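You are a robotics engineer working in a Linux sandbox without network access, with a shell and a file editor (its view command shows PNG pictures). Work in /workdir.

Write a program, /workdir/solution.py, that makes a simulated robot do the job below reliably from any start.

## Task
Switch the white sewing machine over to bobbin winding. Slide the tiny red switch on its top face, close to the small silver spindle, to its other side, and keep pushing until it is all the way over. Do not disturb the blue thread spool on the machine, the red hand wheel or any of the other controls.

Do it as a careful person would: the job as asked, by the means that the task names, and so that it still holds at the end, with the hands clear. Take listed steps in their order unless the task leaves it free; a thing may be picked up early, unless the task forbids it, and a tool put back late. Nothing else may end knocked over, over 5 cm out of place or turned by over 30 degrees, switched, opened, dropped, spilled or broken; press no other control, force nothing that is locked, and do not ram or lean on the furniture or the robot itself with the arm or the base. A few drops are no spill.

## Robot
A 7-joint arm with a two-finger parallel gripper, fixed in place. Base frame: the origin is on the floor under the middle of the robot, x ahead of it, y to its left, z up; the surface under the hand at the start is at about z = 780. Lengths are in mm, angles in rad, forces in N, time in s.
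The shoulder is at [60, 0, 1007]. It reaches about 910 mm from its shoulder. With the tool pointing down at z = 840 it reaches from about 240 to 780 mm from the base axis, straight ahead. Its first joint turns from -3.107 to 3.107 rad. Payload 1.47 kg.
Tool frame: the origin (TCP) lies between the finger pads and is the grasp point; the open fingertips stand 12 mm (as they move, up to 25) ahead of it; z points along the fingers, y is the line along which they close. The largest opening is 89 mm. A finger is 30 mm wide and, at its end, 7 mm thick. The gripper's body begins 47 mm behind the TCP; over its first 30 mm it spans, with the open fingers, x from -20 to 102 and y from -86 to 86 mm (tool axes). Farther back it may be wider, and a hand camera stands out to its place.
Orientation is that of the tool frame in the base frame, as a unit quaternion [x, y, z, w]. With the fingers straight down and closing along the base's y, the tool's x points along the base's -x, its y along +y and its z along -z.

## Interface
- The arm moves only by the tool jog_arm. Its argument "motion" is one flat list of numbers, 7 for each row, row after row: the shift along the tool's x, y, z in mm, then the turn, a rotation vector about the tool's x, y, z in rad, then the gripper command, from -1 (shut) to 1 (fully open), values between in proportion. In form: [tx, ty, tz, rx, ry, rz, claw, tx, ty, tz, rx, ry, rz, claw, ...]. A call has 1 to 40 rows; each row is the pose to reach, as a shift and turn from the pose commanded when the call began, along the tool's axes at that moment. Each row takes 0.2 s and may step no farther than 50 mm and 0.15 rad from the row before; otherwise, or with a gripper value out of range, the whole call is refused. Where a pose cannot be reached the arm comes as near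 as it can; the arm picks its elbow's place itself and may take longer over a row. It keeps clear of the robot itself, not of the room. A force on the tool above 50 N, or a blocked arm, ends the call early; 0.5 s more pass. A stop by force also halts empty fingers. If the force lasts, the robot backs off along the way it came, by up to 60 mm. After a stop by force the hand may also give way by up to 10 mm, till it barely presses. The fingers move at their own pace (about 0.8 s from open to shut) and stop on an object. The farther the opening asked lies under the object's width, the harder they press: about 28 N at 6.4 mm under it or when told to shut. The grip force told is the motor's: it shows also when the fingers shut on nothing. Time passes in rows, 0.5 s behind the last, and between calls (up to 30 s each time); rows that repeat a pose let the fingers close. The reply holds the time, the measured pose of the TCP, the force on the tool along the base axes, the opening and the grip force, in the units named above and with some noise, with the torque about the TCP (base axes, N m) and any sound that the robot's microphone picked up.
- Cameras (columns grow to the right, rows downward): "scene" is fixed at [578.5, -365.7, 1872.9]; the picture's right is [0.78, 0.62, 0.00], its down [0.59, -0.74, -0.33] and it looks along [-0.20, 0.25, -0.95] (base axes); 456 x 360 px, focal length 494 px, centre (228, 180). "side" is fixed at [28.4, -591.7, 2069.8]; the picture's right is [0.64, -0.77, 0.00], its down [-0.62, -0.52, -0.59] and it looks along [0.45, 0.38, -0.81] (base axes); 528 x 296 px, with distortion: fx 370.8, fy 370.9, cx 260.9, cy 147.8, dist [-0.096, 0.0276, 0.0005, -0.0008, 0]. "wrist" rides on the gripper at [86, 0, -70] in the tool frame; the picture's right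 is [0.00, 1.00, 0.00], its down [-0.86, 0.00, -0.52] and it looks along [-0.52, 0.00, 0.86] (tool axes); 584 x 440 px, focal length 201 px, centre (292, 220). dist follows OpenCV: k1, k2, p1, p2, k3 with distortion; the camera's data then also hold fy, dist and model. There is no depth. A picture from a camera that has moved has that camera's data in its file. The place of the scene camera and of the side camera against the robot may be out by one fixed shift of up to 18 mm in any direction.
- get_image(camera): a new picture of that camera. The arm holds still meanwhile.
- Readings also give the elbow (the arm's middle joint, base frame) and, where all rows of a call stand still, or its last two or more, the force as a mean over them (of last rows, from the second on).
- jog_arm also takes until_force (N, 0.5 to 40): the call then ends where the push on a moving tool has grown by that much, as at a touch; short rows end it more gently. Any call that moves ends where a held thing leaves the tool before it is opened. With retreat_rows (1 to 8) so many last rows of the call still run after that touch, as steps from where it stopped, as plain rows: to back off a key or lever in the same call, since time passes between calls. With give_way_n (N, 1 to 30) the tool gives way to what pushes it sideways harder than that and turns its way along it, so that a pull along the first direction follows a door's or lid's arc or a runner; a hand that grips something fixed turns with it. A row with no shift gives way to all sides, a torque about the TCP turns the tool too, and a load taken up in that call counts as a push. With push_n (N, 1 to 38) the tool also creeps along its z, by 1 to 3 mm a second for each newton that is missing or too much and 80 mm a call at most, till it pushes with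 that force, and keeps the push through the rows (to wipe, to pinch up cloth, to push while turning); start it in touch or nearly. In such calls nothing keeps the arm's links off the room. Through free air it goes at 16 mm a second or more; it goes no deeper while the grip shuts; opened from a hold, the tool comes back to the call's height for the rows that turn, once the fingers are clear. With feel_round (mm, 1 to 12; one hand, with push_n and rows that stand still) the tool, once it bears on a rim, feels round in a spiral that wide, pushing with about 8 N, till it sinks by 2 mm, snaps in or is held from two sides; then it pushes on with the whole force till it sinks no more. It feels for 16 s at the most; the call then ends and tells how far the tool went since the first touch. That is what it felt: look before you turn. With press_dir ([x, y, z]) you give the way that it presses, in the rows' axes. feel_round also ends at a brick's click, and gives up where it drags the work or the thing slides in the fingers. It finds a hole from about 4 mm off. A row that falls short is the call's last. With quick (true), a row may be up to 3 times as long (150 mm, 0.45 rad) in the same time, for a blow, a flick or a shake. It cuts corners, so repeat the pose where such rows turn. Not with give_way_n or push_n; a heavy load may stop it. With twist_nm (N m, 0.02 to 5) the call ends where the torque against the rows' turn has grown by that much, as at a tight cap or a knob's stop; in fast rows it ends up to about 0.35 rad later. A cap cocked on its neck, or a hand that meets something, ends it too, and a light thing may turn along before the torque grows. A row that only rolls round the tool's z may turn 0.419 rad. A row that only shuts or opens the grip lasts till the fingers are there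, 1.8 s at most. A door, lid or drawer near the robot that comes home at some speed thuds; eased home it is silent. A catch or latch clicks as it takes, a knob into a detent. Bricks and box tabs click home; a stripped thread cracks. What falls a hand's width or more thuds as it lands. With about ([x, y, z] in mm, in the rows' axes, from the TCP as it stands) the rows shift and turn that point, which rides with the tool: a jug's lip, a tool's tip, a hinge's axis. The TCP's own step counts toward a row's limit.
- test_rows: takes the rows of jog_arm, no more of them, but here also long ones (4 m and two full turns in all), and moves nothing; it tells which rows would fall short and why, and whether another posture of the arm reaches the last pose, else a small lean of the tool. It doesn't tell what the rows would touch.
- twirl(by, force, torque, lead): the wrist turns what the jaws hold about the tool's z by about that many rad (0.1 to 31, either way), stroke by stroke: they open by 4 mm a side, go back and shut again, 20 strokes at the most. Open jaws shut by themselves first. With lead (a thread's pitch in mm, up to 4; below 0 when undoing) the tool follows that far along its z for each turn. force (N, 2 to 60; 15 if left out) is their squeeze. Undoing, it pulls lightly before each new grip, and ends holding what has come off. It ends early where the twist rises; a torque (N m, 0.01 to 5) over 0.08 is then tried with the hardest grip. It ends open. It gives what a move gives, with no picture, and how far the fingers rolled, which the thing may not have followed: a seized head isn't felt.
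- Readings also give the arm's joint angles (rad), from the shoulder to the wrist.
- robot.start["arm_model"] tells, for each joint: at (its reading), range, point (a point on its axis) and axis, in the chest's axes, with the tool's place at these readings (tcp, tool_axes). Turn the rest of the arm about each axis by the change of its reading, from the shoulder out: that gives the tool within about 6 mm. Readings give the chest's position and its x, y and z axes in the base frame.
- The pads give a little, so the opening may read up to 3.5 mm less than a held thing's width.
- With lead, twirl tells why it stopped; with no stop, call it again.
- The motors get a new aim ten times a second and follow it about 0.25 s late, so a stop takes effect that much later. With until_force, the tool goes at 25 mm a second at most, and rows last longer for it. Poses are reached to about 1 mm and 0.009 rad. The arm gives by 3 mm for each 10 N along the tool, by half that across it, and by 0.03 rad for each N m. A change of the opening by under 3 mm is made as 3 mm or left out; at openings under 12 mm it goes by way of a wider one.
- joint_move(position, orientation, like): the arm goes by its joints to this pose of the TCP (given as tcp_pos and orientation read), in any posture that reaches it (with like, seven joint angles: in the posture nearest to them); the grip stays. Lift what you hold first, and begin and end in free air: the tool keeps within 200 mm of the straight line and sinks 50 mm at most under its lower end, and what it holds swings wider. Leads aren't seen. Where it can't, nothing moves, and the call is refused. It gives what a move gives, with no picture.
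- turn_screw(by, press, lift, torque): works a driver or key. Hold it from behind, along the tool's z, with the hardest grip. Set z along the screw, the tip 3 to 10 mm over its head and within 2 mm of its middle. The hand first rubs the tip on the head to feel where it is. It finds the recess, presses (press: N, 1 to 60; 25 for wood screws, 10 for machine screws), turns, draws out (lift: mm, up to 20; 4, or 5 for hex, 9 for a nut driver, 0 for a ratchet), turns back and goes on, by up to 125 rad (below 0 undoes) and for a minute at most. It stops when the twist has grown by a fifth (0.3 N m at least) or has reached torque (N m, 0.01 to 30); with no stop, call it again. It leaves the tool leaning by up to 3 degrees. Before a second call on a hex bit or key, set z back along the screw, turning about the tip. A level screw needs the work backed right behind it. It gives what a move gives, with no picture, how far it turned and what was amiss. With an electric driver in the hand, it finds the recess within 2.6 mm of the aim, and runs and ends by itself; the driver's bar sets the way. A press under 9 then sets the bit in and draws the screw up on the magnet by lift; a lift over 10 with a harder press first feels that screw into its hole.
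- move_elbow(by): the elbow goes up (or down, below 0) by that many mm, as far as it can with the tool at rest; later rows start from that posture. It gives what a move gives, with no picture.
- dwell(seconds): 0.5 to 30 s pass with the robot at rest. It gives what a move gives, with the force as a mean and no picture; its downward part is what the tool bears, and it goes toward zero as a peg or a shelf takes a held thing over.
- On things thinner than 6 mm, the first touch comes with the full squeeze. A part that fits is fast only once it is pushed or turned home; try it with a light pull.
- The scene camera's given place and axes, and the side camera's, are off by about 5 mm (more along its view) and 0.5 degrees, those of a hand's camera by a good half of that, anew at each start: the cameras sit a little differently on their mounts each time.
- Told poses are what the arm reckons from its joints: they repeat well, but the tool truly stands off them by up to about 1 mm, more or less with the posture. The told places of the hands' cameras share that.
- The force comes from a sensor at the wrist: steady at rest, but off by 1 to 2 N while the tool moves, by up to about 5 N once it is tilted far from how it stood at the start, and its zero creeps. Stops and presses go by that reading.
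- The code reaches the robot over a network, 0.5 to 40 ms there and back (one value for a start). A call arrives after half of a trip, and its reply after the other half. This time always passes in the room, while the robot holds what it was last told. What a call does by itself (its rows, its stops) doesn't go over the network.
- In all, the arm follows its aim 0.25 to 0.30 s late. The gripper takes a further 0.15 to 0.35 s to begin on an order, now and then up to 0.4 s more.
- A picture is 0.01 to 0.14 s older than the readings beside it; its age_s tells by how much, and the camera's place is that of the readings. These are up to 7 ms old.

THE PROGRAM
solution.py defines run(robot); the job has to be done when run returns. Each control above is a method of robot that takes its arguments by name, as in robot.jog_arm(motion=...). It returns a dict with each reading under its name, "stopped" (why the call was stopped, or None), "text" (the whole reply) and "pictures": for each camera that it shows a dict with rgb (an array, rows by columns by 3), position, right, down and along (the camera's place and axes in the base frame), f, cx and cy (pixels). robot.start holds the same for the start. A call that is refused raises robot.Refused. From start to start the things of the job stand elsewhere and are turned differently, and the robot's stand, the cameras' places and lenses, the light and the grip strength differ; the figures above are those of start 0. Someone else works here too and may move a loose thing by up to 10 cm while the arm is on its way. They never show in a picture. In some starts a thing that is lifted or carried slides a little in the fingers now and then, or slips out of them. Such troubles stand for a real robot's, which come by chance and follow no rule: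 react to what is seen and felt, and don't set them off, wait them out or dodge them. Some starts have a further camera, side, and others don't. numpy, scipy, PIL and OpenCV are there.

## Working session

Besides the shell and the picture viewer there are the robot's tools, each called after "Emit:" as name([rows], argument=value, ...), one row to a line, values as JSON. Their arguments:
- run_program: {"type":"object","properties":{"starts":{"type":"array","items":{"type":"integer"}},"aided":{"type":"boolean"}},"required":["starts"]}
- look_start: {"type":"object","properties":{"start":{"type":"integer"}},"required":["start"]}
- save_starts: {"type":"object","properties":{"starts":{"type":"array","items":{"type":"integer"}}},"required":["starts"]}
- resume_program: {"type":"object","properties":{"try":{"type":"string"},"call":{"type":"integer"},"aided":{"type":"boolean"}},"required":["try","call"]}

Start 0 reads:
time: 0.0
tcp_pos: [310.4, -80.4, 1287.9]
orientation: [0.0, 1.0, -0.001, 0.0]
force: [0.0, 0.0, 0.0]
ft_torque: [0.0, 0.0, 0.0]
finger_gap: 88.9
gripper_force: 0.0
joint angles: [-1.785, -0.696, 0.581, 1.414, 0.48, 2.278, 2.149]
elbow: [121.0, 145.2, 1260.1]
chest position: [-0.1, -0.0, 1007.1]
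chest axes: [[1.0, -0.0004, 0.0], [0.0004, 1.0, 0.0], [0.0, 0.0, 1.0]]
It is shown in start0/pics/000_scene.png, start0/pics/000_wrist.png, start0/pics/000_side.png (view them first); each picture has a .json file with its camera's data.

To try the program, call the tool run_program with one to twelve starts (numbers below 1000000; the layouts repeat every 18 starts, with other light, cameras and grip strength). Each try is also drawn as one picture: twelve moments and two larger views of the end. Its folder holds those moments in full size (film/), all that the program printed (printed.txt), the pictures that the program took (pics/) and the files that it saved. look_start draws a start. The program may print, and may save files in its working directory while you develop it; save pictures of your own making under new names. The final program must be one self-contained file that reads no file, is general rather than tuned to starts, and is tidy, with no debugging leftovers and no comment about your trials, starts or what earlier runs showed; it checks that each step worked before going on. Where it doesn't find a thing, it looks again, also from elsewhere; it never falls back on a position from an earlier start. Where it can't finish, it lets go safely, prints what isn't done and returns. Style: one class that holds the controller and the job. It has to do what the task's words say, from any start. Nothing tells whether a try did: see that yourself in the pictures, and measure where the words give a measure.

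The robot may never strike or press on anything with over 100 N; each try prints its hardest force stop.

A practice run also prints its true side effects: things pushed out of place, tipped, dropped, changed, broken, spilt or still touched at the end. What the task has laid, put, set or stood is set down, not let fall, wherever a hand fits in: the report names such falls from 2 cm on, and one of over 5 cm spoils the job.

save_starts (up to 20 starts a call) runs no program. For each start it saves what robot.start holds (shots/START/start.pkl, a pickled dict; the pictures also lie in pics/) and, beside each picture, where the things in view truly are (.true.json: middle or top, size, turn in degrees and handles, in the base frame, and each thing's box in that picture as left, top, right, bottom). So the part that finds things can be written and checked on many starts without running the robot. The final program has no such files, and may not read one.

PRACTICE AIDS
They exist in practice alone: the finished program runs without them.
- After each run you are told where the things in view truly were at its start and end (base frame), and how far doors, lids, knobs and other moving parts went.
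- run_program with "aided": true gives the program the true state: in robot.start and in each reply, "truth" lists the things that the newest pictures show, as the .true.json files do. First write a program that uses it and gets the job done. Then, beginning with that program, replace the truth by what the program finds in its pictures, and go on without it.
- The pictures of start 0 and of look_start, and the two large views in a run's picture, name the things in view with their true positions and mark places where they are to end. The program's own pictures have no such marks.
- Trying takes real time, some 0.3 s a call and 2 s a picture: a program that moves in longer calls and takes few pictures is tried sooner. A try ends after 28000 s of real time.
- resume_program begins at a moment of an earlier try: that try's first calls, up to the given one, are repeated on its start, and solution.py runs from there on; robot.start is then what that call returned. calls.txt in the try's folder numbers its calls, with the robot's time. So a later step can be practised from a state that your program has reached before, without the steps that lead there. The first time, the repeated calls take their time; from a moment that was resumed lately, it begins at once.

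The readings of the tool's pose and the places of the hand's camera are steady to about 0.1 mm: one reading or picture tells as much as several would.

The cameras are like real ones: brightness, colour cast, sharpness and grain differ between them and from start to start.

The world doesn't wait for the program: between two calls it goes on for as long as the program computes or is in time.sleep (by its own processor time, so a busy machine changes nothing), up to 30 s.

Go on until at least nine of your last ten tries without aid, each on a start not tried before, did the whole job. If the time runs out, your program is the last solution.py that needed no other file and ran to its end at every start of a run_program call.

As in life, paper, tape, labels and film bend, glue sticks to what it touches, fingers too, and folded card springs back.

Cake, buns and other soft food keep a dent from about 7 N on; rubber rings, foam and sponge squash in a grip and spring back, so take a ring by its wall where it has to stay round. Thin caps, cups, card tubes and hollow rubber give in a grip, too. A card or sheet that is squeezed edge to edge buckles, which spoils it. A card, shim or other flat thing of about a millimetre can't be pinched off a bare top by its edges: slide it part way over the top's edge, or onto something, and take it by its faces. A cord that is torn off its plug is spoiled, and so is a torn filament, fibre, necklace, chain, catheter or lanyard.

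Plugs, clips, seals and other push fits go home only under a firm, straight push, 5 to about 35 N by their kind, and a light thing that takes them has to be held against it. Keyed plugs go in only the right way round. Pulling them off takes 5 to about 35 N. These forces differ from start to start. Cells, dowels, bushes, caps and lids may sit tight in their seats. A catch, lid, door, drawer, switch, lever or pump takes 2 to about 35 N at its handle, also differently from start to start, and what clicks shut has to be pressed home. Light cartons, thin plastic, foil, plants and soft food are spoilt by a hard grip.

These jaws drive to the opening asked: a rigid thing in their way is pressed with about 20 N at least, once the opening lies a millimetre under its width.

```bash
cd /workdir; ls -laR . | head -50; cat start0/pics/*.json
```

```text
.:
total 16
drwxr-xr-x  4 agent agent 4096 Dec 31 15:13 .
drwxr-xr-x 22 root  root  4096 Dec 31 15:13 ..
drwxr-xr-x  2 agent agent 4096 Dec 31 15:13 pics
drwxr-xr-x  3 agent agent 4096 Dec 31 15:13 start0

./pics:
total 8
drwxr-xr-x 2 agent agent 4096 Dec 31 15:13 .
drwxr-xr-x 4 agent agent 4096 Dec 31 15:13 ..

./start0:
total 12
drwxr-xr-x 3 agent agent 4096 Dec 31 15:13 .
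drwxr-xr-x 4 agent agent 4096 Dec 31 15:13 ..
drwxr-xr-x 2 agent agent 4096 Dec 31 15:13 pics

./start0/pics:
total 816
drwxr-xr-x 2 agent agent   4096 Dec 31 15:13 .
drwxr-xr-x 3 agent agent   4096 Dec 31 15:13 ..
-rw-r--r-- 1 agent agent    195 Jan  1  1970 000_scene.json
-rw-r--r-- 1 agent agent 254042 Jan  1  1970 000_scene.png
-rw-r--r-- 1 agent agent    273 Jan  1  1970 000_side.json
-rw-r--r-- 1 agent agent 226348 Jan  1  1970 000_side.png
-rw-r--r-- 1 agent agent    194 Jan  1  1970 000_wrist.json
-rw-r--r-- 1 agent agent 325134 Jan  1  1970 000_wrist.png
{"position": [578.5, -365.7, 1872.9], "right": [0.7812, 0.6243, 0.0], "down": [0.5902, -0.7385, -0.326], "along": [-0.2035, 0.2547, -0.9454], "f": 494.5, "cx": 228.0, "cy": 180.0, "age_s": 0.061}{"position": [28.4, -591.7, 2069.8], "right": [0.6404, -0.768, 0.0], "down": [-0.6215, -0.5183, -0.5874], "along": [0.4511, 0.3762, -0.8093], "f": 370.8, "cx": 260.9, "cy": 147.8, "fy": 370.9, "dist": [-0.096, 0.0276, 0.0005, -0.0008, 0], "model": "radial", "age_s": 0.037}{"position": [224.0, -80.2, 1357.6], "right": [-0.0018, 1.0, -0.0011], "down": [0.8562, 0.0021, 0.5167], "along": [0.5167, 0.0001, -0.8562], "f": 200.9, "cx": 292.0, "cy": 220.0, "age_s": 0.021}
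```

View /workdir/start0/pics/000_scene.png

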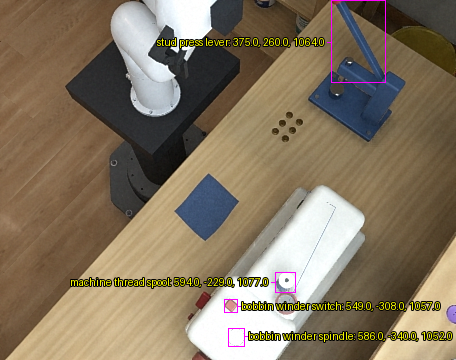

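View /workdir/start0/pics/000_wrist.png

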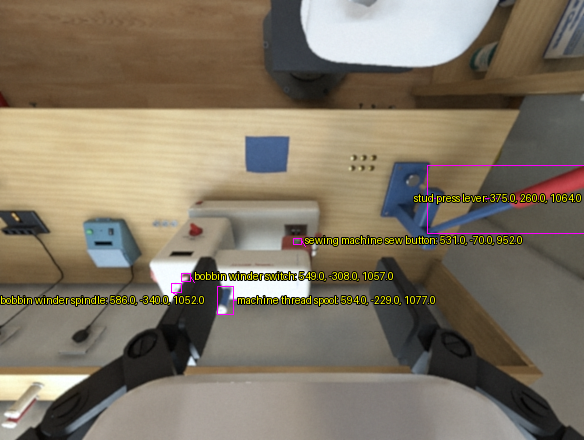

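View /workdir/start0/pics/000_side.png

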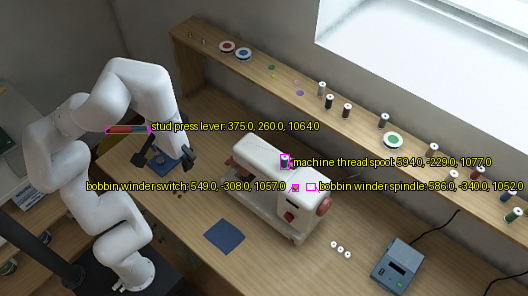

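Emit:
save_starts(starts=[0,1,2,3,4,5,6,7,8,9,10,11,12,13,14,15,16,17])

```text
shots/0: start.pkl, pics/000_scene.true.json, pics/000_wrist.true.json, pics/000_side.true.json
shots/1: start.pkl, pics/000_scene.true.json, pics/000_wrist.true.json, pics/000_side.true.json
shots/2: start.pkl, pics/000_scene.true.json, pics/000_wrist.true.json, pics/000_side.true.json
shots/3: start.pkl, pics/000_scene.true.json, pics/000_wrist.true.json, pics/000_side.true.json
shots/4: start.pkl, pics/000_scene.true.json, pics/000_wrist.true.json, pics/000_side.true.json
shots/5: start.pkl, pics/000_scene.true.json, pics/000_wrist.true.json, pics/000_side.true.json
shots/6: start.pkl, pics/000_scene.true.json, pics/000_wrist.true.json, pics/000_side.true.json
shots/7: start.pkl, pics/000_scene.true.json, pics/000_wrist.true.json, pics/000_side.true.json
shots/8: start.pkl, pics/000_scene.true.json, pics/000_wrist.true.json, pics/000_side.true.json
shots/9: start.pkl, pics/000_scene.true.json, pics/000_wrist.true.json, pics/000_side.true.json
shots/10: start.pkl, pics/000_scene.true.json, pics/000_wrist.true.json, pics/000_side.true.json
shots/11: start.pkl, pics/000_scene.true.json, pics/000_wrist.true.json, pics/000_side.true.json
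shots/12: start.pkl, pics/000_scene.true.json, pics/000_wrist.true.json, pics/000_side.true.json
shots/13: start.pkl, pics/000_scene.true.json, pics/000_wrist.true.json, pics/000_side.true.json
shots/14: start.pkl, pics/000_scene.true.json, pics/000_wrist.true.json, pics/000_side.true.json
shots/15: start.pkl, pics/000_scene.true.json, pics/000_wrist.true.json, pics/000_side.true.json
shots/16: start.pkl, pics/000_scene.true.json, pics/000_wrist.true.json, pics/000_side.true.json
shots/17: start.pkl, pics/000_scene.true.json, pics/000_wrist.true.json, pics/000_side.true.json
```

```bash
cd /workdir; ls -R shots/0; cat shots/0/pics/*.true.json; python3 -c "
import pickle
d=pickle.load(open('shots/0/start.pkl','rb'))
for k,v in d.items():
    if k=='pictures':
        for c,p in v.items(): print(c,{a:(b if a!='rgb' else b.shape) for a,b in p.items()})
    else: print(k,v)
"; nproc; python3 -V; python3 -c "import cv2,scipy,numpy;print(cv2.__version__,scipy.__version__,numpy.__version__)"; pip list 2>/dev/null
```

```text
shots/0:
pics
start.pkl

shots/0/pics:
000_scene.json
000_scene.png
000_scene.true.json
000_side.json
000_side.png
000_side.true.json
000_wrist.json
000_wrist.png
000_wrist.true.json
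{"time_s": 0.0, "things": [{"name": "bobbin winder switch", "centre": [549.0, -308.0, 1057.0], "handles": [[550.0, -308.0, 1058.0]], "moves": "slides", "axis": [0.0, -1.0, 0.0], "now": 0.0, "shut_open": [0.0, 18.0], "box": [224, 299, 237, 312]}, {"name": "machine thread spool", "centre": [594.0, -229.0, 1077.0], "size": [24.0, 23.0, 54.0], "yaw": 159.0, "tilt": 0, "foot_top_z": [1050.0, 1104.0], "box": [275, 272, 295, 292]}, {"name": "sewing machine sew button", "centre": [531.0, -70.0, 952.0], "handles": [[528.0, -70.0, 952.0]], "moves": "slides", "axis": [1.0, 0.0, 0.0], "now": -0.0, "shut_open": [0.0, 3.0]}, {"name": "stud press lever", "centre": [375.0, 260.0, 1064.0], "handles": [[322.0, 260.0, 1112.0]], "moves": "turns", "axis": [0.0, -1.0, 0.0], "pivot": [496.0, 260.0, 955.0], "now": -0.0, "shut_open": [0.0, 42.0], "box": [331, 0, 385, 82]}, {"name": "bobbin winder spindle", "centre": [586.0, -340.0, 1052.0], "moves": "turns", "axis": [0.0, 0.0, 1.0], "pivot": [586.0, -340.0, 1050.0], "now": 0.0, "shut_open": [0.0, 360.0], "box": [228, 328, 244, 346]}]}{"time_s": 0.0, "things": [{"name": "bobbin winder switch", "centre": [549.0, -308.0, 1057.0], "handles": [[550.0, -308.0, 1058.0]], "moves": "slides", "axis": [0.0, -1.0, 0.0], "now": 0.0, "shut_open": [0.0, 18.0], "box": [292, 184, 298, 191]}, {"name": "machine thread spool", "centre": [594.0, -229.0, 1077.0], "size": [24.0, 23.0, 54.0], "yaw": 159.0, "tilt": 0, "foot_top_z": [1050.0, 1104.0], "box": [280, 154, 289, 169]}, {"name": "sewing machine sew button", "centre": [531.0, -70.0, 952.0], "handles": [[528.0, -70.0, 952.0]], "moves": "slides", "axis": [1.0, 0.0, 0.0], "now": -0.0, "shut_open": [0.0, 3.0]}, {"name": "stud press lever", "centre": [375.0, 260.0, 1064.0], "handles": [[322.0, 260.0, 1112.0]], "moves":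 "turns", "axis": [0.0, -1.0, 0.0], "pivot": [496.0, 260.0, 955.0], "now": -0.0, "shut_open": [0.0, 42.0], "box": [105, 125, 148, 133]}, {"name": "bobbin winder spindle", "centre": [586.0, -340.0, 1052.0], "moves": "turns", "axis": [0.0, 0.0, 1.0], "pivot": [586.0, -340.0, 1050.0], "now": 0.0, "shut_open": [0.0, 360.0], "box": [306, 183, 315, 190]}]}{"time_s": 0.0, "things": [{"name": "bobbin winder switch", "centre": [549.0, -308.0, 1057.0], "handles": [[550.0, -308.0, 1058.0]], "moves": "slides", "axis": [0.0, -1.0, 0.0], "now": 0.0, "shut_open": [0.0, 18.0], "box": [181, 273, 190, 281]}, {"name": "machine thread spool", "centre": [594.0, -229.0, 1077.0], "size": [24.0, 23.0, 54.0], "yaw": 159.0, "tilt": 0, "foot_top_z": [1050.0, 1104.0], "box": [217, 286, 233, 314]}, {"name": "sewing machine sew button", "centre": [531.0, -70.0, 952.0], "handles": [[528.0, -70.0, 952.0]], "moves": "slides", "axis": [1.0, 0.0, 0.0], "now": -0.0, "shut_open": [0.0, 3.0], "box": [293, 238, 301, 244]}, {"name": "stud press lever", "centre": [375.0, 260.0, 1064.0], "handles": [[322.0, 260.0, 1112.0]], "moves": "turns", "axis": [0.0, -1.0, 0.0], "pivot": [496.0, 260.0, 955.0], "now": -0.0, "shut_open": [0.0, 42.0], "box": [427, 165, 584, 233]}, {"name": "bobbin winder spindle", "centre": [586.0, -340.0, 1052.0], "moves": "turns", "axis": [0.0, 0.0, 1.0], "pivot": [586.0, -340.0, 1050.0], "now": 0.0, "shut_open": [0.0, 360.0], "box": [171, 283, 181, 292]}]}stopped None
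text time: 0.0
tcp_pos: [310.4, -80.4, 1287.9]
orientation: [0.0, 1.0, -0.001, 0.0]
force: [0.0, 0.0, 0.0]
ft_torque: [0.0, 0.0, 0.0]
finger_gap: 88.9
gripper_force: 0.0
joint angles: [-1.785, -0.696, 0.581, 1.414, 0.48, 2.278, 2.149]
elbow: [121.0, 145.2, 1260.1]
chest position: [-0.1, -0.0, 1007.1]
chest axes: [[1.0, -0.0004, 0.0], [0.0004, 1.0, 0.0], [0.0, 0.0, 1.0]]
time 0.0
tcp_pos [310.4, -80.4, 1287.9]
orientation [0.0, 1.0, -0.001, 0.0]
force [0.0, 0.0, 0.0]
ft_torque [0.0, 0.0, 0.0]
finger_gap 88.9
gripper_force 0.0
joint angles [-1.785, -0.696, 0.581, 1.414, 0.48, 2.278, 2.149]
elbow [121.0, 145.2, 1260.1]
chest position [-0.1, -0.0, 1007.1]
chest axes [[1.0, -0.0004, 0.0], [0.0004, 1.0, 0.0], [0.0, 0.0, 1.0]]
scene {'position': array([ 578.5, -365.7, 1872.9]), 'right': array([0.7812, 0.6243, 0.    ]), 'down': array([ 0.5902, -0.7385, -0.326 ]), 'along': array([-0.2035,  0.2547, -0.9454]), 'f': 494.5, 'cx': 228.0, 'cy': 180.0, 'age_s': 0.061, 'rgb': (360, 456, 3)}
wrist {'position': array([ 224. ,  -80.2, 1357.6]), 'right': array([-0.0018,  1.    , -0.0011]), 'down': array([0.8562, 0.0021, 0.5167]), 'along': array([ 5.167e-01,  1.000e-04, -8.562e-01]), 'f': 200.9, 'cx': 292.0, 'cy': 220.0, 'age_s': 0.021, 'rgb': (440, 584, 3)}
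side {'position': array([  28.4, -591.7, 2069.8]), 'right': array([ 0.6404, -0.768 ,  0.    ]), 'down': array([-0.6215, -0.5183, -0.5874]), 'along': array([ 0.4511,  0.3762, -0.8093]), 'f': 370.8, 'cx': 260.9, 'cy': 147.8, 'fy': 370.9, 'dist': array([-0.096 ,  0.0276,  0.0005, -0.0008,  0.    ]), 'model': 'radial', 'age_s': 0.037, 'rgb': (296, 528, 3)}
arm_model {'at': [-1.78565, -0.69621, 0.58085, 1.41389, 0.48031, 2.27713, 2.1478], 'range': [[-3.05433, 3.05433], [-2.02458, 2.05949], [-3.05433, 3.05433], [-0.05236, 3.15905], [-3.05433, 3.05433], [-1.65806, 3.10669], [-3.05433, 3.05433]], 'point': [[60.0, 0.0, 0.0], [60.0, 0.0, 0.0], [100.1, 183.6, 224.8], [121.0, 144.6, 252.9], [269.1, -16.5, 527.6], [269.1, -16.5, 527.6], [310.6, -80.2, 430.7]], 'axis': [[0.0, 0.0, 1.0], [0.977, -0.2132, 0.0], [0.1367, 0.6266, 0.7672], [0.9065, 0.2331, -0.3519], [0.4158, -0.6366, 0.6495], [0.8375, 0.5464, -0.0007], [-0.0003, -0.0009, -1.0]], 'slides': [False, False, False, False, False, False, False], 'tcp': [310.5, -80.4, 280.9], 'tool_axes': [[-1.0, -0.001, 0.0003], [-0.001, 1.0, -0.0009], [-0.0003, -0.0009, -1.0]]}
2
Python 3.13.15
4.12.0 1.16.1 2.3.5
```

```bash
cd /workdir; cat > ov.py <<'E'
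import pickle,json,numpy as np
from PIL import Image
for s in range(18):
    d=pickle.load(open(f'shots/{s}/start.pkl','rb'))
    t=json.load(open(f'shots/{s}/pics/000_wrist.true.json'))['things']
    print(s,d['tcp_pos'],d['orientation'],list(d['pictures']),d['chest position'],[ (c,p['rgb'].shape[:2],p['f'],'dist' in p) for c,p in d['pictures'].items()])
    for x in t:
        print('    ',x['name'],x['centre'],x.get('axis'),x.get('now'),x.get('shut_open'),x.get('handles'),x.get('box'))
E
python3 ov.py
```

```text
0 [310.4, -80.4, 1287.9] [0.0, 1.0, -0.001, 0.0] ['scene', 'wrist', 'side'] [-0.1, -0.0, 1007.1] [('scene', (360, 456), 494.5, False), ('wrist', (440, 584), 200.9, False), ('side', (296, 528), 370.8, True)]
     bobbin winder switch [549.0, -308.0, 1057.0] [0.0, -1.0, 0.0] 0.0 [0.0, 18.0] [[550.0, -308.0, 1058.0]] [181, 273, 190, 281]
     machine thread spool [594.0, -229.0, 1077.0] None None None None [217, 286, 233, 314]
     sewing machine sew button [531.0, -70.0, 952.0] [1.0, 0.0, 0.0] -0.0 [0.0, 3.0] [[528.0, -70.0, 952.0]] [293, 238, 301, 244]
     stud press lever [375.0, 260.0, 1064.0] [0.0, -1.0, 0.0] -0.0 [0.0, 42.0] [[322.0, 260.0, 1112.0]] [427, 165, 584, 233]
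     bobbin winder spindle [586.0, -340.0, 1052.0] [0.0, 0.0, 1.0] 0.0 [0.0, 360.0] None [171, 283, 181, 292]
1 [308.5, 85.6, 1288.1] [0.001, 1.0, 0.0, 0.001] ['scene', 'wrist', 'side'] [0.1, 0.0, 1007.0] [('scene', (360, 456), 449.0, False), ('wrist', (440, 584), 200.9, False), ('side', (296, 528), 370.8, True)]
     bobbin winder switch [550.0, -308.0, 1057.0] [0.0, -1.0, 0.0] 0.0 [0.0, 18.0] [[550.0, -308.0, 1058.0]] [101, 273, 114, 282]
     machine thread spool [592.0, -268.0, 1077.0] None None None None [112, 285, 142, 314]
     stud press lever [375.0, 260.0, 1064.0] [0.0, -1.0, 0.0] -0.0 [0.0, 42.0] [[321.0, 260.0, 1112.0]] [361, 157, 467, 233]
     sewing machine sew button [531.0, -70.0, 952.0] [1.0, 0.0, 0.0] -0.0 [0.0, 3.0] [[528.0, -70.0, 952.0]] [226, 237, 236, 244]
     stud press ram [421.0, 260.0, 904.0] [0.0, 0.0, -1.0] -0.0 [0.0, 44.0] None [357, 183, 374, 203]
2 [295.3, -124.7, 1324.9] [0.0, 1.0, 0.0, 0.0] ['scene', 'wrist', 'side'] [0.1, 0.1, 1006.9] [('scene', (360, 456), 494.5, False), ('wrist', (440, 584), 200.9, False), ('side', (296, 528), 370.8, True)]
     bobbin winder switch [550.0, -258.0, 1057.0] [0.0, -1.0, 0.0] 0.0 [0.0, 18.0] [[550.0, -258.0, 1058.0]] [229, 265, 238, 274]
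     machine thread spool [636.0, -222.0, 1077.0] None None None None [244, 289, 257, 315]
     bobbin winder spindle [586.0, -290.0, 1052.0] [0.0, 0.0, 1.0] 0.0 [0.0, 360.0] None [217, 275, 228, 283]
3 [249.4, -261.3, 1287.7] [0.0, 1.0, 0.001, 0.001] ['scene', 'wrist', 'side'] [0.1, 0.1, 1007.0] [('scene', (360, 456), 494.5, False), ('wrist', (440, 584), 200.9, False), ('side', (296, 528), 370.8, True)]
     bobbin winder switch [599.0, -258.0, 1057.0] [0.0, -1.0, 0.0] 0.0 [0.0, 18.0] [[600.0, -258.0, 1058.0]] [291, 307, 298, 315]
     machine thread spool [666.0, -200.0, 1077.0] None None None None [313, 327, 325, 349]
4 [319.7, 26.2, 1288.0] [0.001, 1.0, 0.001, 0.0] ['scene', 'wrist', 'side'] [-0.0, 0.2, 1007.2] [('scene', (360, 456), 494.5, False), ('wrist', (440, 584), 200.9, False), ('side', (296, 528), 370.8, True)]
     bobbin winder switch [549.0, -308.0, 1057.0] [0.0, -1.0, 0.0] 0.0 [0.0, 18.0] [[550.0, -308.0, 1058.0]] [126, 272, 139, 281]
     machine thread spool [616.0, -250.0, 1077.0] None None None None [152, 296, 170, 320]
     stud press lever [375.0, 260.0, 1064.0] [0.0, -1.0, 0.0] -0.0 [0.0, 42.0] [[322.0, 260.0, 1112.0]] [385, 152, 522, 231]
     sewing machine sew button [531.0, -70.0, 952.0] [1.0, 0.0, 0.0] -0.0 [0.0, 3.0] [[528.0, -70.0, 952.0]] [249, 236, 258, 243]
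5 [304.1, 102.0, 1287.6] [-0.001, 1.0, -0.001, 0.0] ['scene', 'wrist', 'side'] [0.0, -0.1, 1007.1] [('scene', (360, 456), 494.5, False), ('wrist', (440, 584), 200.9, False), ('side', (296, 528), 363.0, True)]
     bobbin winder switch [600.0, -308.0, 1057.0] [0.0, -1.0, 0.0] 0.0 [0.0, 18.0] [[600.0, -308.0, 1058.0]] [109, 292, 121, 300]
     machine thread spool [666.0, -250.0, 1077.0] None None None None [133, 313, 155, 335]
     stud press lever [425.0, 260.0, 1064.0] [0.0, -1.0, 0.0] -0.0 [0.0, 42.0] [[371.0, 260.0, 1112.0]] [351, 204, 430, 251]
     stud press ram [471.0, 260.0, 904.0] [0.0, 0.0, -1.0] -0.0 [0.0, 44.0] None [347, 204, 362, 224]
6 [154.8, -280.6, 1287.5] [0.001, 1.0, 0.0, 0.0] ['scene', 'wrist', 'side'] [0.2, -0.1, 1007.0] [('scene', (360, 456), 494.5, False), ('wrist', (440, 584), 200.9, False), ('side', (296, 528), 370.8, True)]
     bobbin winder switch [549.0, -358.0, 1057.0] [0.0, -1.0, 0.0] 0.0 [0.0, 18.0] [[550.0, -358.0, 1058.0]] [258, 316, 265, 324]
     machine thread spool [616.0, -300.0, 1077.0] None None None None [280, 335, 290, 356]
7 [136.3, -289.9, 1287.9] [0.001, 1.0, 0.0, 0.0] ['scene', 'wrist', 'side'] [-0.1, 0.0, 1007.0] [('scene', (360, 456), 494.5, False), ('wrist', (440, 584), 200.9, False), ('side', (296, 528), 370.8, True)]
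     bobbin winder switch [599.0, -258.0, 1057.0] [0.0, -1.0, 0.0] 0.0 [0.0, 18.0] [[600.0, -258.0, 1058.0]] [300, 332, 306, 339]
     machine thread spool [666.0, -200.0, 1077.0] None None None None [319, 348, 329, 369]
8 [316.3, 49.4, 1287.7] [0.0, 1.0, 0.001, -0.001] ['scene', 'wrist', 'side'] [0.1, 0.1, 1007.1] [('scene', (360, 456), 494.5, False), ('wrist', (440, 584), 200.9, False), ('side', (296, 528), 354.0, True)]
     bobbin winder switch [550.0, -308.0, 1057.0] [0.0, -1.0, 0.0] 0.0 [0.0, 18.0] [[550.0, -308.0, 1058.0]] [116, 270, 128, 279]
     machine thread spool [616.0, -250.0, 1077.0] None None None None [142, 294, 164, 318]
     stud press lever [375.0, 260.0, 1064.0] [0.0, -1.0, 0.0] -0.0 [0.0, 42.0] [[321.0, 260.0, 1112.0]] [375, 152, 500, 230]
     sewing machine sew button [531.0, -70.0, 952.0] [1.0, 0.0, 0.0] -0.0 [0.0, 3.0] [[528.0, -70.0, 952.0]] [240, 235, 249, 241]
9 [320.1, 15.1, 1288.1] [0.0, 1.0, 0.0, 0.0] ['scene', 'wrist', 'side'] [-0.1, -0.1, 1007.0] [('scene', (360, 456), 494.5, False), ('wrist', (440, 584), 200.9, False), ('side', (296, 528), 370.8, True)]
     bobbin winder switch [600.0, -308.0, 1057.0] [0.0, -1.0, 0.0] 0.0 [0.0, 18.0] [[600.0, -308.0, 1058.0]] [142, 288, 154, 297]
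     machine thread spool [666.0, -250.0, 1077.0] None None None None None
     stud press lever [425.0, 260.0, 1064.0] [0.0, -1.0, 0.0] -0.0 [0.0, 42.0] [[371.0, 260.0, 1112.0]] [384, 194, 505, 247]
     sewing machine sew button [581.0, -70.0, 952.0] [1.0, 0.0, 0.0] -0.0 [0.0, 3.0] [[578.0, -70.0, 952.0]] [256, 251, 264, 258]
10 [290.8, -134.2, 1314.9] [0.001, 1.0, 0.0, 0.0] ['scene', 'wrist', 'side'] [0.0, -0.0, 1006.9] [('scene', (360, 456), 494.5, False), ('wrist', (440, 584), 200.9, False), ('side', (296, 528), 370.8, True)]
     bobbin winder switch [549.0, -358.0, 1057.0] [0.0, -1.0, 0.0] 0.0 [0.0, 18.0] [[550.0, -358.0, 1058.0]] None
     machine thread spool [616.0, -300.0, 1077.0] None None None None [213, 293, 229, 315]
     stud press lever [375.0, 210.0, 1064.0] [0.0, -1.0, 0.0] -0.0 [0.0, 42.0] [[321.0, 210.0, 1112.0]] [421, 169, 580, 234]
     sewing machine sew button [531.0, -120.0, 952.0] [1.0, 0.0, 0.0] -0.0 [0.0, 3.0] [[528.0, -120.0, 952.0]] [294, 238, 302, 244]
11 [149.5, -283.3, 1288.1] [0.0, 1.0, 0.0, 0.0] ['scene', 'wrist', 'side'] [-0.0, 0.1, 1006.8] [('scene', (360, 456), 494.5, False), ('wrist', (440, 584), 200.9, False), ('side', (296, 528), 370.8, True)]
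     bobbin winder switch [599.0, -308.0, 1057.0] [0.0, -1.0, 0.0] 0.0 [0.0, 18.0] [[600.0, -308.0, 1058.0]] [281, 330, 287, 337]
     machine thread spool [666.0, -250.0, 1077.0] None None None None [301, 347, 311, 368]
12 [318.0, -35.3, 1288.1] [0.001, 1.0, -0.001, 0.0] ['scene', 'wrist', 'side'] [0.0, 0.0, 1007.0] [('scene', (360, 456), 494.5, False), ('wrist', (440, 584), 200.9, False), ('side', (296, 528), 370.8, True)]
     bobbin winder switch [550.0, -358.0, 1057.0] [0.0, -1.0, 0.0] 0.0 [0.0, 18.0] [[550.0, -358.0, 1058.0]] [130, 271, 143, 280]
     machine thread spool [616.0, -300.0, 1077.0] None None None None None
     stud press lever [375.0, 210.0, 1064.0] [0.0, -1.0, 0.0] -0.0 [0.0, 42.0] [[321.0, 210.0, 1112.0]] [390, 149, 536, 230]
     sewing machine sew button [531.0, -120.0, 952.0] [1.0, 0.0, 0.0] -0.0 [0.0, 3.0] [[528.0, -120.0, 952.0]] [253, 235, 262, 241]
13 [313.2, -67.1, 1287.3] [0.0, 1.0, 0.001, -0.001] ['scene', 'wrist', 'side'] [-0.1, -0.2, 1007.0] [('scene', (360, 456), 494.5, False), ('wrist', (440, 584), 200.9, False), ('side', (296, 528), 370.8, True)]
     bobbin winder switch [600.0, -308.0, 1057.0] [0.0, -1.0, 0.0] 0.0 [0.0, 18.0] [[600.0, -308.0, 1058.0]] None
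     machine thread spool [666.0, -250.0, 1077.0] None None None None [205, 308, 221, 331]
     stud press lever [425.0, 260.0, 1064.0] [0.0, -1.0, 0.0] -0.0 [0.0, 42.0] [[371.0, 260.0, 1112.0]] [414, 199, 564, 248]
     sewing machine sew button [581.0, -70.0, 952.0] [1.0, 0.0, 0.0] -0.0 [0.0, 3.0] [[578.0, -70.0, 952.0]] [286, 252, 294, 258]
14 [101.2, -304.1, 1288.1] [0.001, 1.0, 0.0, 0.0] ['scene', 'wrist', 'side'] [-0.0, 0.1, 1007.1] [('scene', (360, 456), 494.5, False), ('wrist', (440, 584), 200.9, False), ('side', (296, 528), 370.8, True)]
     bobbin winder switch [549.0, -358.0, 1057.0] [0.0, -1.0, 0.0] 0.0 [0.0, 18.0] [[550.0, -358.0, 1058.0]] [268, 330, 275, 338]
     machine thread spool [616.0, -300.0, 1077.0] None None None None [289, 347, 298, 369]
15 [186.9, -260.1, 1288.0] [0.0, 1.0, 0.0, 0.0] ['scene', 'wrist', 'side'] [0.0, -0.1, 1007.2] [('scene', (360, 456), 494.5, False), ('wrist', (440, 584), 200.9, False), ('side', (296, 528), 370.8, True)]
     bobbin winder switch [549.0, -358.0, 1057.0] [0.0, -1.0, 0.0] 0.0 [0.0, 18.0] [[550.0, -358.0, 1058.0]] [249, 310, 256, 318]
     machine thread spool [616.0, -300.0, 1077.0] None None None None [271, 329, 282, 351]
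16 [315.5, 57.4, 1311.9] [0.001, 1.0, 0.0, 0.001] ['scene', 'wrist', 'side'] [-0.1, 0.2, 1007.1] [('scene', (360, 456), 494.5, False), ('wrist', (440, 584), 200.9, False), ('side', (296, 528), 370.8, True)]
     bobbin winder switch [549.0, -358.0, 1057.0] [0.0, -1.0, 0.0] 0.0 [0.0, 18.0] [[550.0, -358.0, 1058.0]] [96, 264, 109, 273]
     machine thread spool [616.0, -300.0, 1077.0] None None None None [121, 287, 145, 310]
     stud press lever [375.0, 210.0, 1064.0] [0.0, -1.0, 0.0] -0.0 [0.0, 42.0] [[321.0, 210.0, 1112.0]] [348, 149, 430, 226]
     stud press ram [421.0, 210.0, 904.0] [0.0, 0.0, -1.0] -0.0 [0.0, 44.0] None [345, 179, 359, 197]
17 [316.8, -48.5, 1288.2] [0.0, 1.0, 0.0, 0.0] ['scene', 'wrist', 'side'] [0.0, 0.0, 1007.0] [('scene', (360, 456), 494.5, False), ('wrist', (440, 584), 200.9, False), ('side', (296, 528), 370.8, True)]
     bobbin winder switch [549.0, -358.0, 1057.0] [0.0, -1.0, 0.0] 0.0 [0.0, 18.0] [[550.0, -358.0, 1058.0]] [136, 272, 148, 281]
     machine thread spool [616.0, -300.0, 1077.0] None None None None None
     stud press lever [375.0, 210.0, 1064.0] [0.0, -1.0, 0.0] -0.0 [0.0, 42.0] [[321.0, 210.0, 1112.0]] [393, 152, 541, 231]
     sewing machine sew button [531.0, -120.0, 952.0] [1.0, 0.0, 0.0] -0.0 [0.0, 3.0] [[528.0, -120.0, 952.0]] [256, 236, 265, 243]
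```

```bash
cd /workdir; cat > mont.py <<'E'
import pickle,json,numpy as np
from PIL import Image
for cam,n in (('scene',4),('wrist',3),('side',3)):
    ims=[pickle.load(open(f'shots/{s}/start.pkl','rb'))['pictures'][cam]['rgb'] for s in range(18)]
    h,w=ims[0].shape[:2]
    rows=(18+n-1)//n
    M=np.zeros((rows*h,n*w,3),np.uint8)
    for i,im in enumerate(ims): M[i//n*h:i//n*h+h,i%n*w:i%n*w+w]=im
    Image.fromarray(M).save(f'pics/m_{cam}.png')
for s in range(18):
    d=pickle.load(open(f'shots/{s}/start.pkl','rb'))
    print(s,[(c,p['position'],p['along']) for c,p in d['pictures'].items() if c!='wrist'])
E
python3 mont.py
```

```text
0 [('scene', array([ 578.5, -365.7, 1872.9]), array([-0.2035,  0.2547, -0.9454])), ('side', array([  28.4, -591.7, 2069.8]), array([ 0.4511,  0.3762, -0.8093]))]
1 [('scene', array([ 551.5, -385.9, 1895. ]), array([-0.198 ,  0.3344, -0.9214])), ('side', array([ -69.9, -443.4, 1589.9]), array([ 0.8224,  0.3299, -0.4635]))]
2 [('scene', array([ 477.1, -356.7, 1875.2]), array([-0.03  ,  0.2532, -0.9669])), ('side', array([ 595.3,  255.9, 1703.5]), array([-0.2345, -0.7059, -0.6684]))]
3 [('scene', array([ 514. , -101.9, 1916. ]), array([-0.0749, -0.1827, -0.9803])), ('side', array([ 286.7, -677. , 1714.6]), array([ 0.2988,  0.6938, -0.6552]))]
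4 [('scene', array([ 212.1, -196.6, 1878.5]), array([ 0.4072, -0.0939, -0.9085])), ('side', array([ 473.9,  448.7, 1600.7]), array([-0.0575, -0.9023, -0.4272]))]
5 [('scene', array([ 329.1,  -59. , 1948.7]), array([ 0.2866, -0.2753, -0.9177])), ('side', array([ 722.6, -699.2, 1585.7]), array([-0.3145,  0.7537, -0.5771]))]
6 [('scene', array([ 259.6,  -59.7, 1891.9]), array([ 0.3418, -0.3516, -0.8715])), ('side', array([ 666.8, -791.4, 1654.1]), array([-0.3638,  0.6947, -0.6206]))]
7 [('scene', array([ 303.1,   39.7, 1919.2]), array([ 0.3185, -0.3719, -0.8719])), ('side', array([ 522.2, -834.4, 1641.6]), array([-0.1782,  0.8096, -0.5592]))]
8 [('scene', array([ 290.9,   46.1, 1893.3]), array([ 0.2735, -0.4565, -0.8466])), ('side', array([ 590.6, -513.3, 1812.6]), array([-0.2123,  0.495 , -0.8425]))]
9 [('scene', array([ 515.2, -199.9, 1934.8]), array([-0.0321, -0.0656, -0.9973])), ('side', array([  88.7, -523.1, 1657.2]), array([ 0.5814,  0.5532, -0.5967]))]
10 [('scene', array([ 501.8, -331.6, 1898.9]), array([-0.0563,  0.0949, -0.9939])), ('side', array([ -17.8, -920.9, 1828.9]), array([ 0.449 ,  0.6744, -0.5862]))]
11 [('scene', array([ 532.6, -487.9, 1920.6]), array([-0.1713,  0.286 , -0.9428])), ('side', array([ 361.6,  316.9, 1689.1]), array([ 0.051 , -0.8222, -0.5669]))]
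12 [('scene', array([ 236.7, -102.8, 1879.9]), array([ 0.3884, -0.2767, -0.879 ])), ('side', array([ 596.1, -652.3, 1740.5]), array([-0.1946,  0.6083, -0.7695]))]
13 [('scene', array([ 591.2, -300.6, 1899. ]), array([-0.1818,  0.1745, -0.9677])), ('side', array([ 540.2,  274.5, 1730. ]), array([-0.1278, -0.7476, -0.6518]))]
14 [('scene', array([ 185.6, -273.3, 1945.8]), array([ 0.4103, -0.0286, -0.9115])), ('side', array([ 353.1,  340.9, 1595. ]), array([-1.000e-04, -8.954e-01, -4.453e-01]))]
15 [('scene', array([ 343.8, -204. , 1922.5]), array([ 0.208 , -0.1153, -0.9713])), ('side', array([ 785.8, -733.3, 1613.5]), array([-0.5027,  0.6413, -0.5797]))]
16 [('scene', array([ 185.8, -100.2, 1899.7]), array([ 0.4429, -0.2583, -0.8585])), ('side', array([ 467.1,  418.4, 1681.2]), array([-0.0646, -0.8503, -0.5222]))]
17 [('scene', array([ 453.9, -277.9, 1920.5]), array([-0.001 , -0.0352, -0.9994])), ('side', array([ 501.7,  359.1, 1627.5]), array([-0.1024, -0.8736, -0.4758]))]
```

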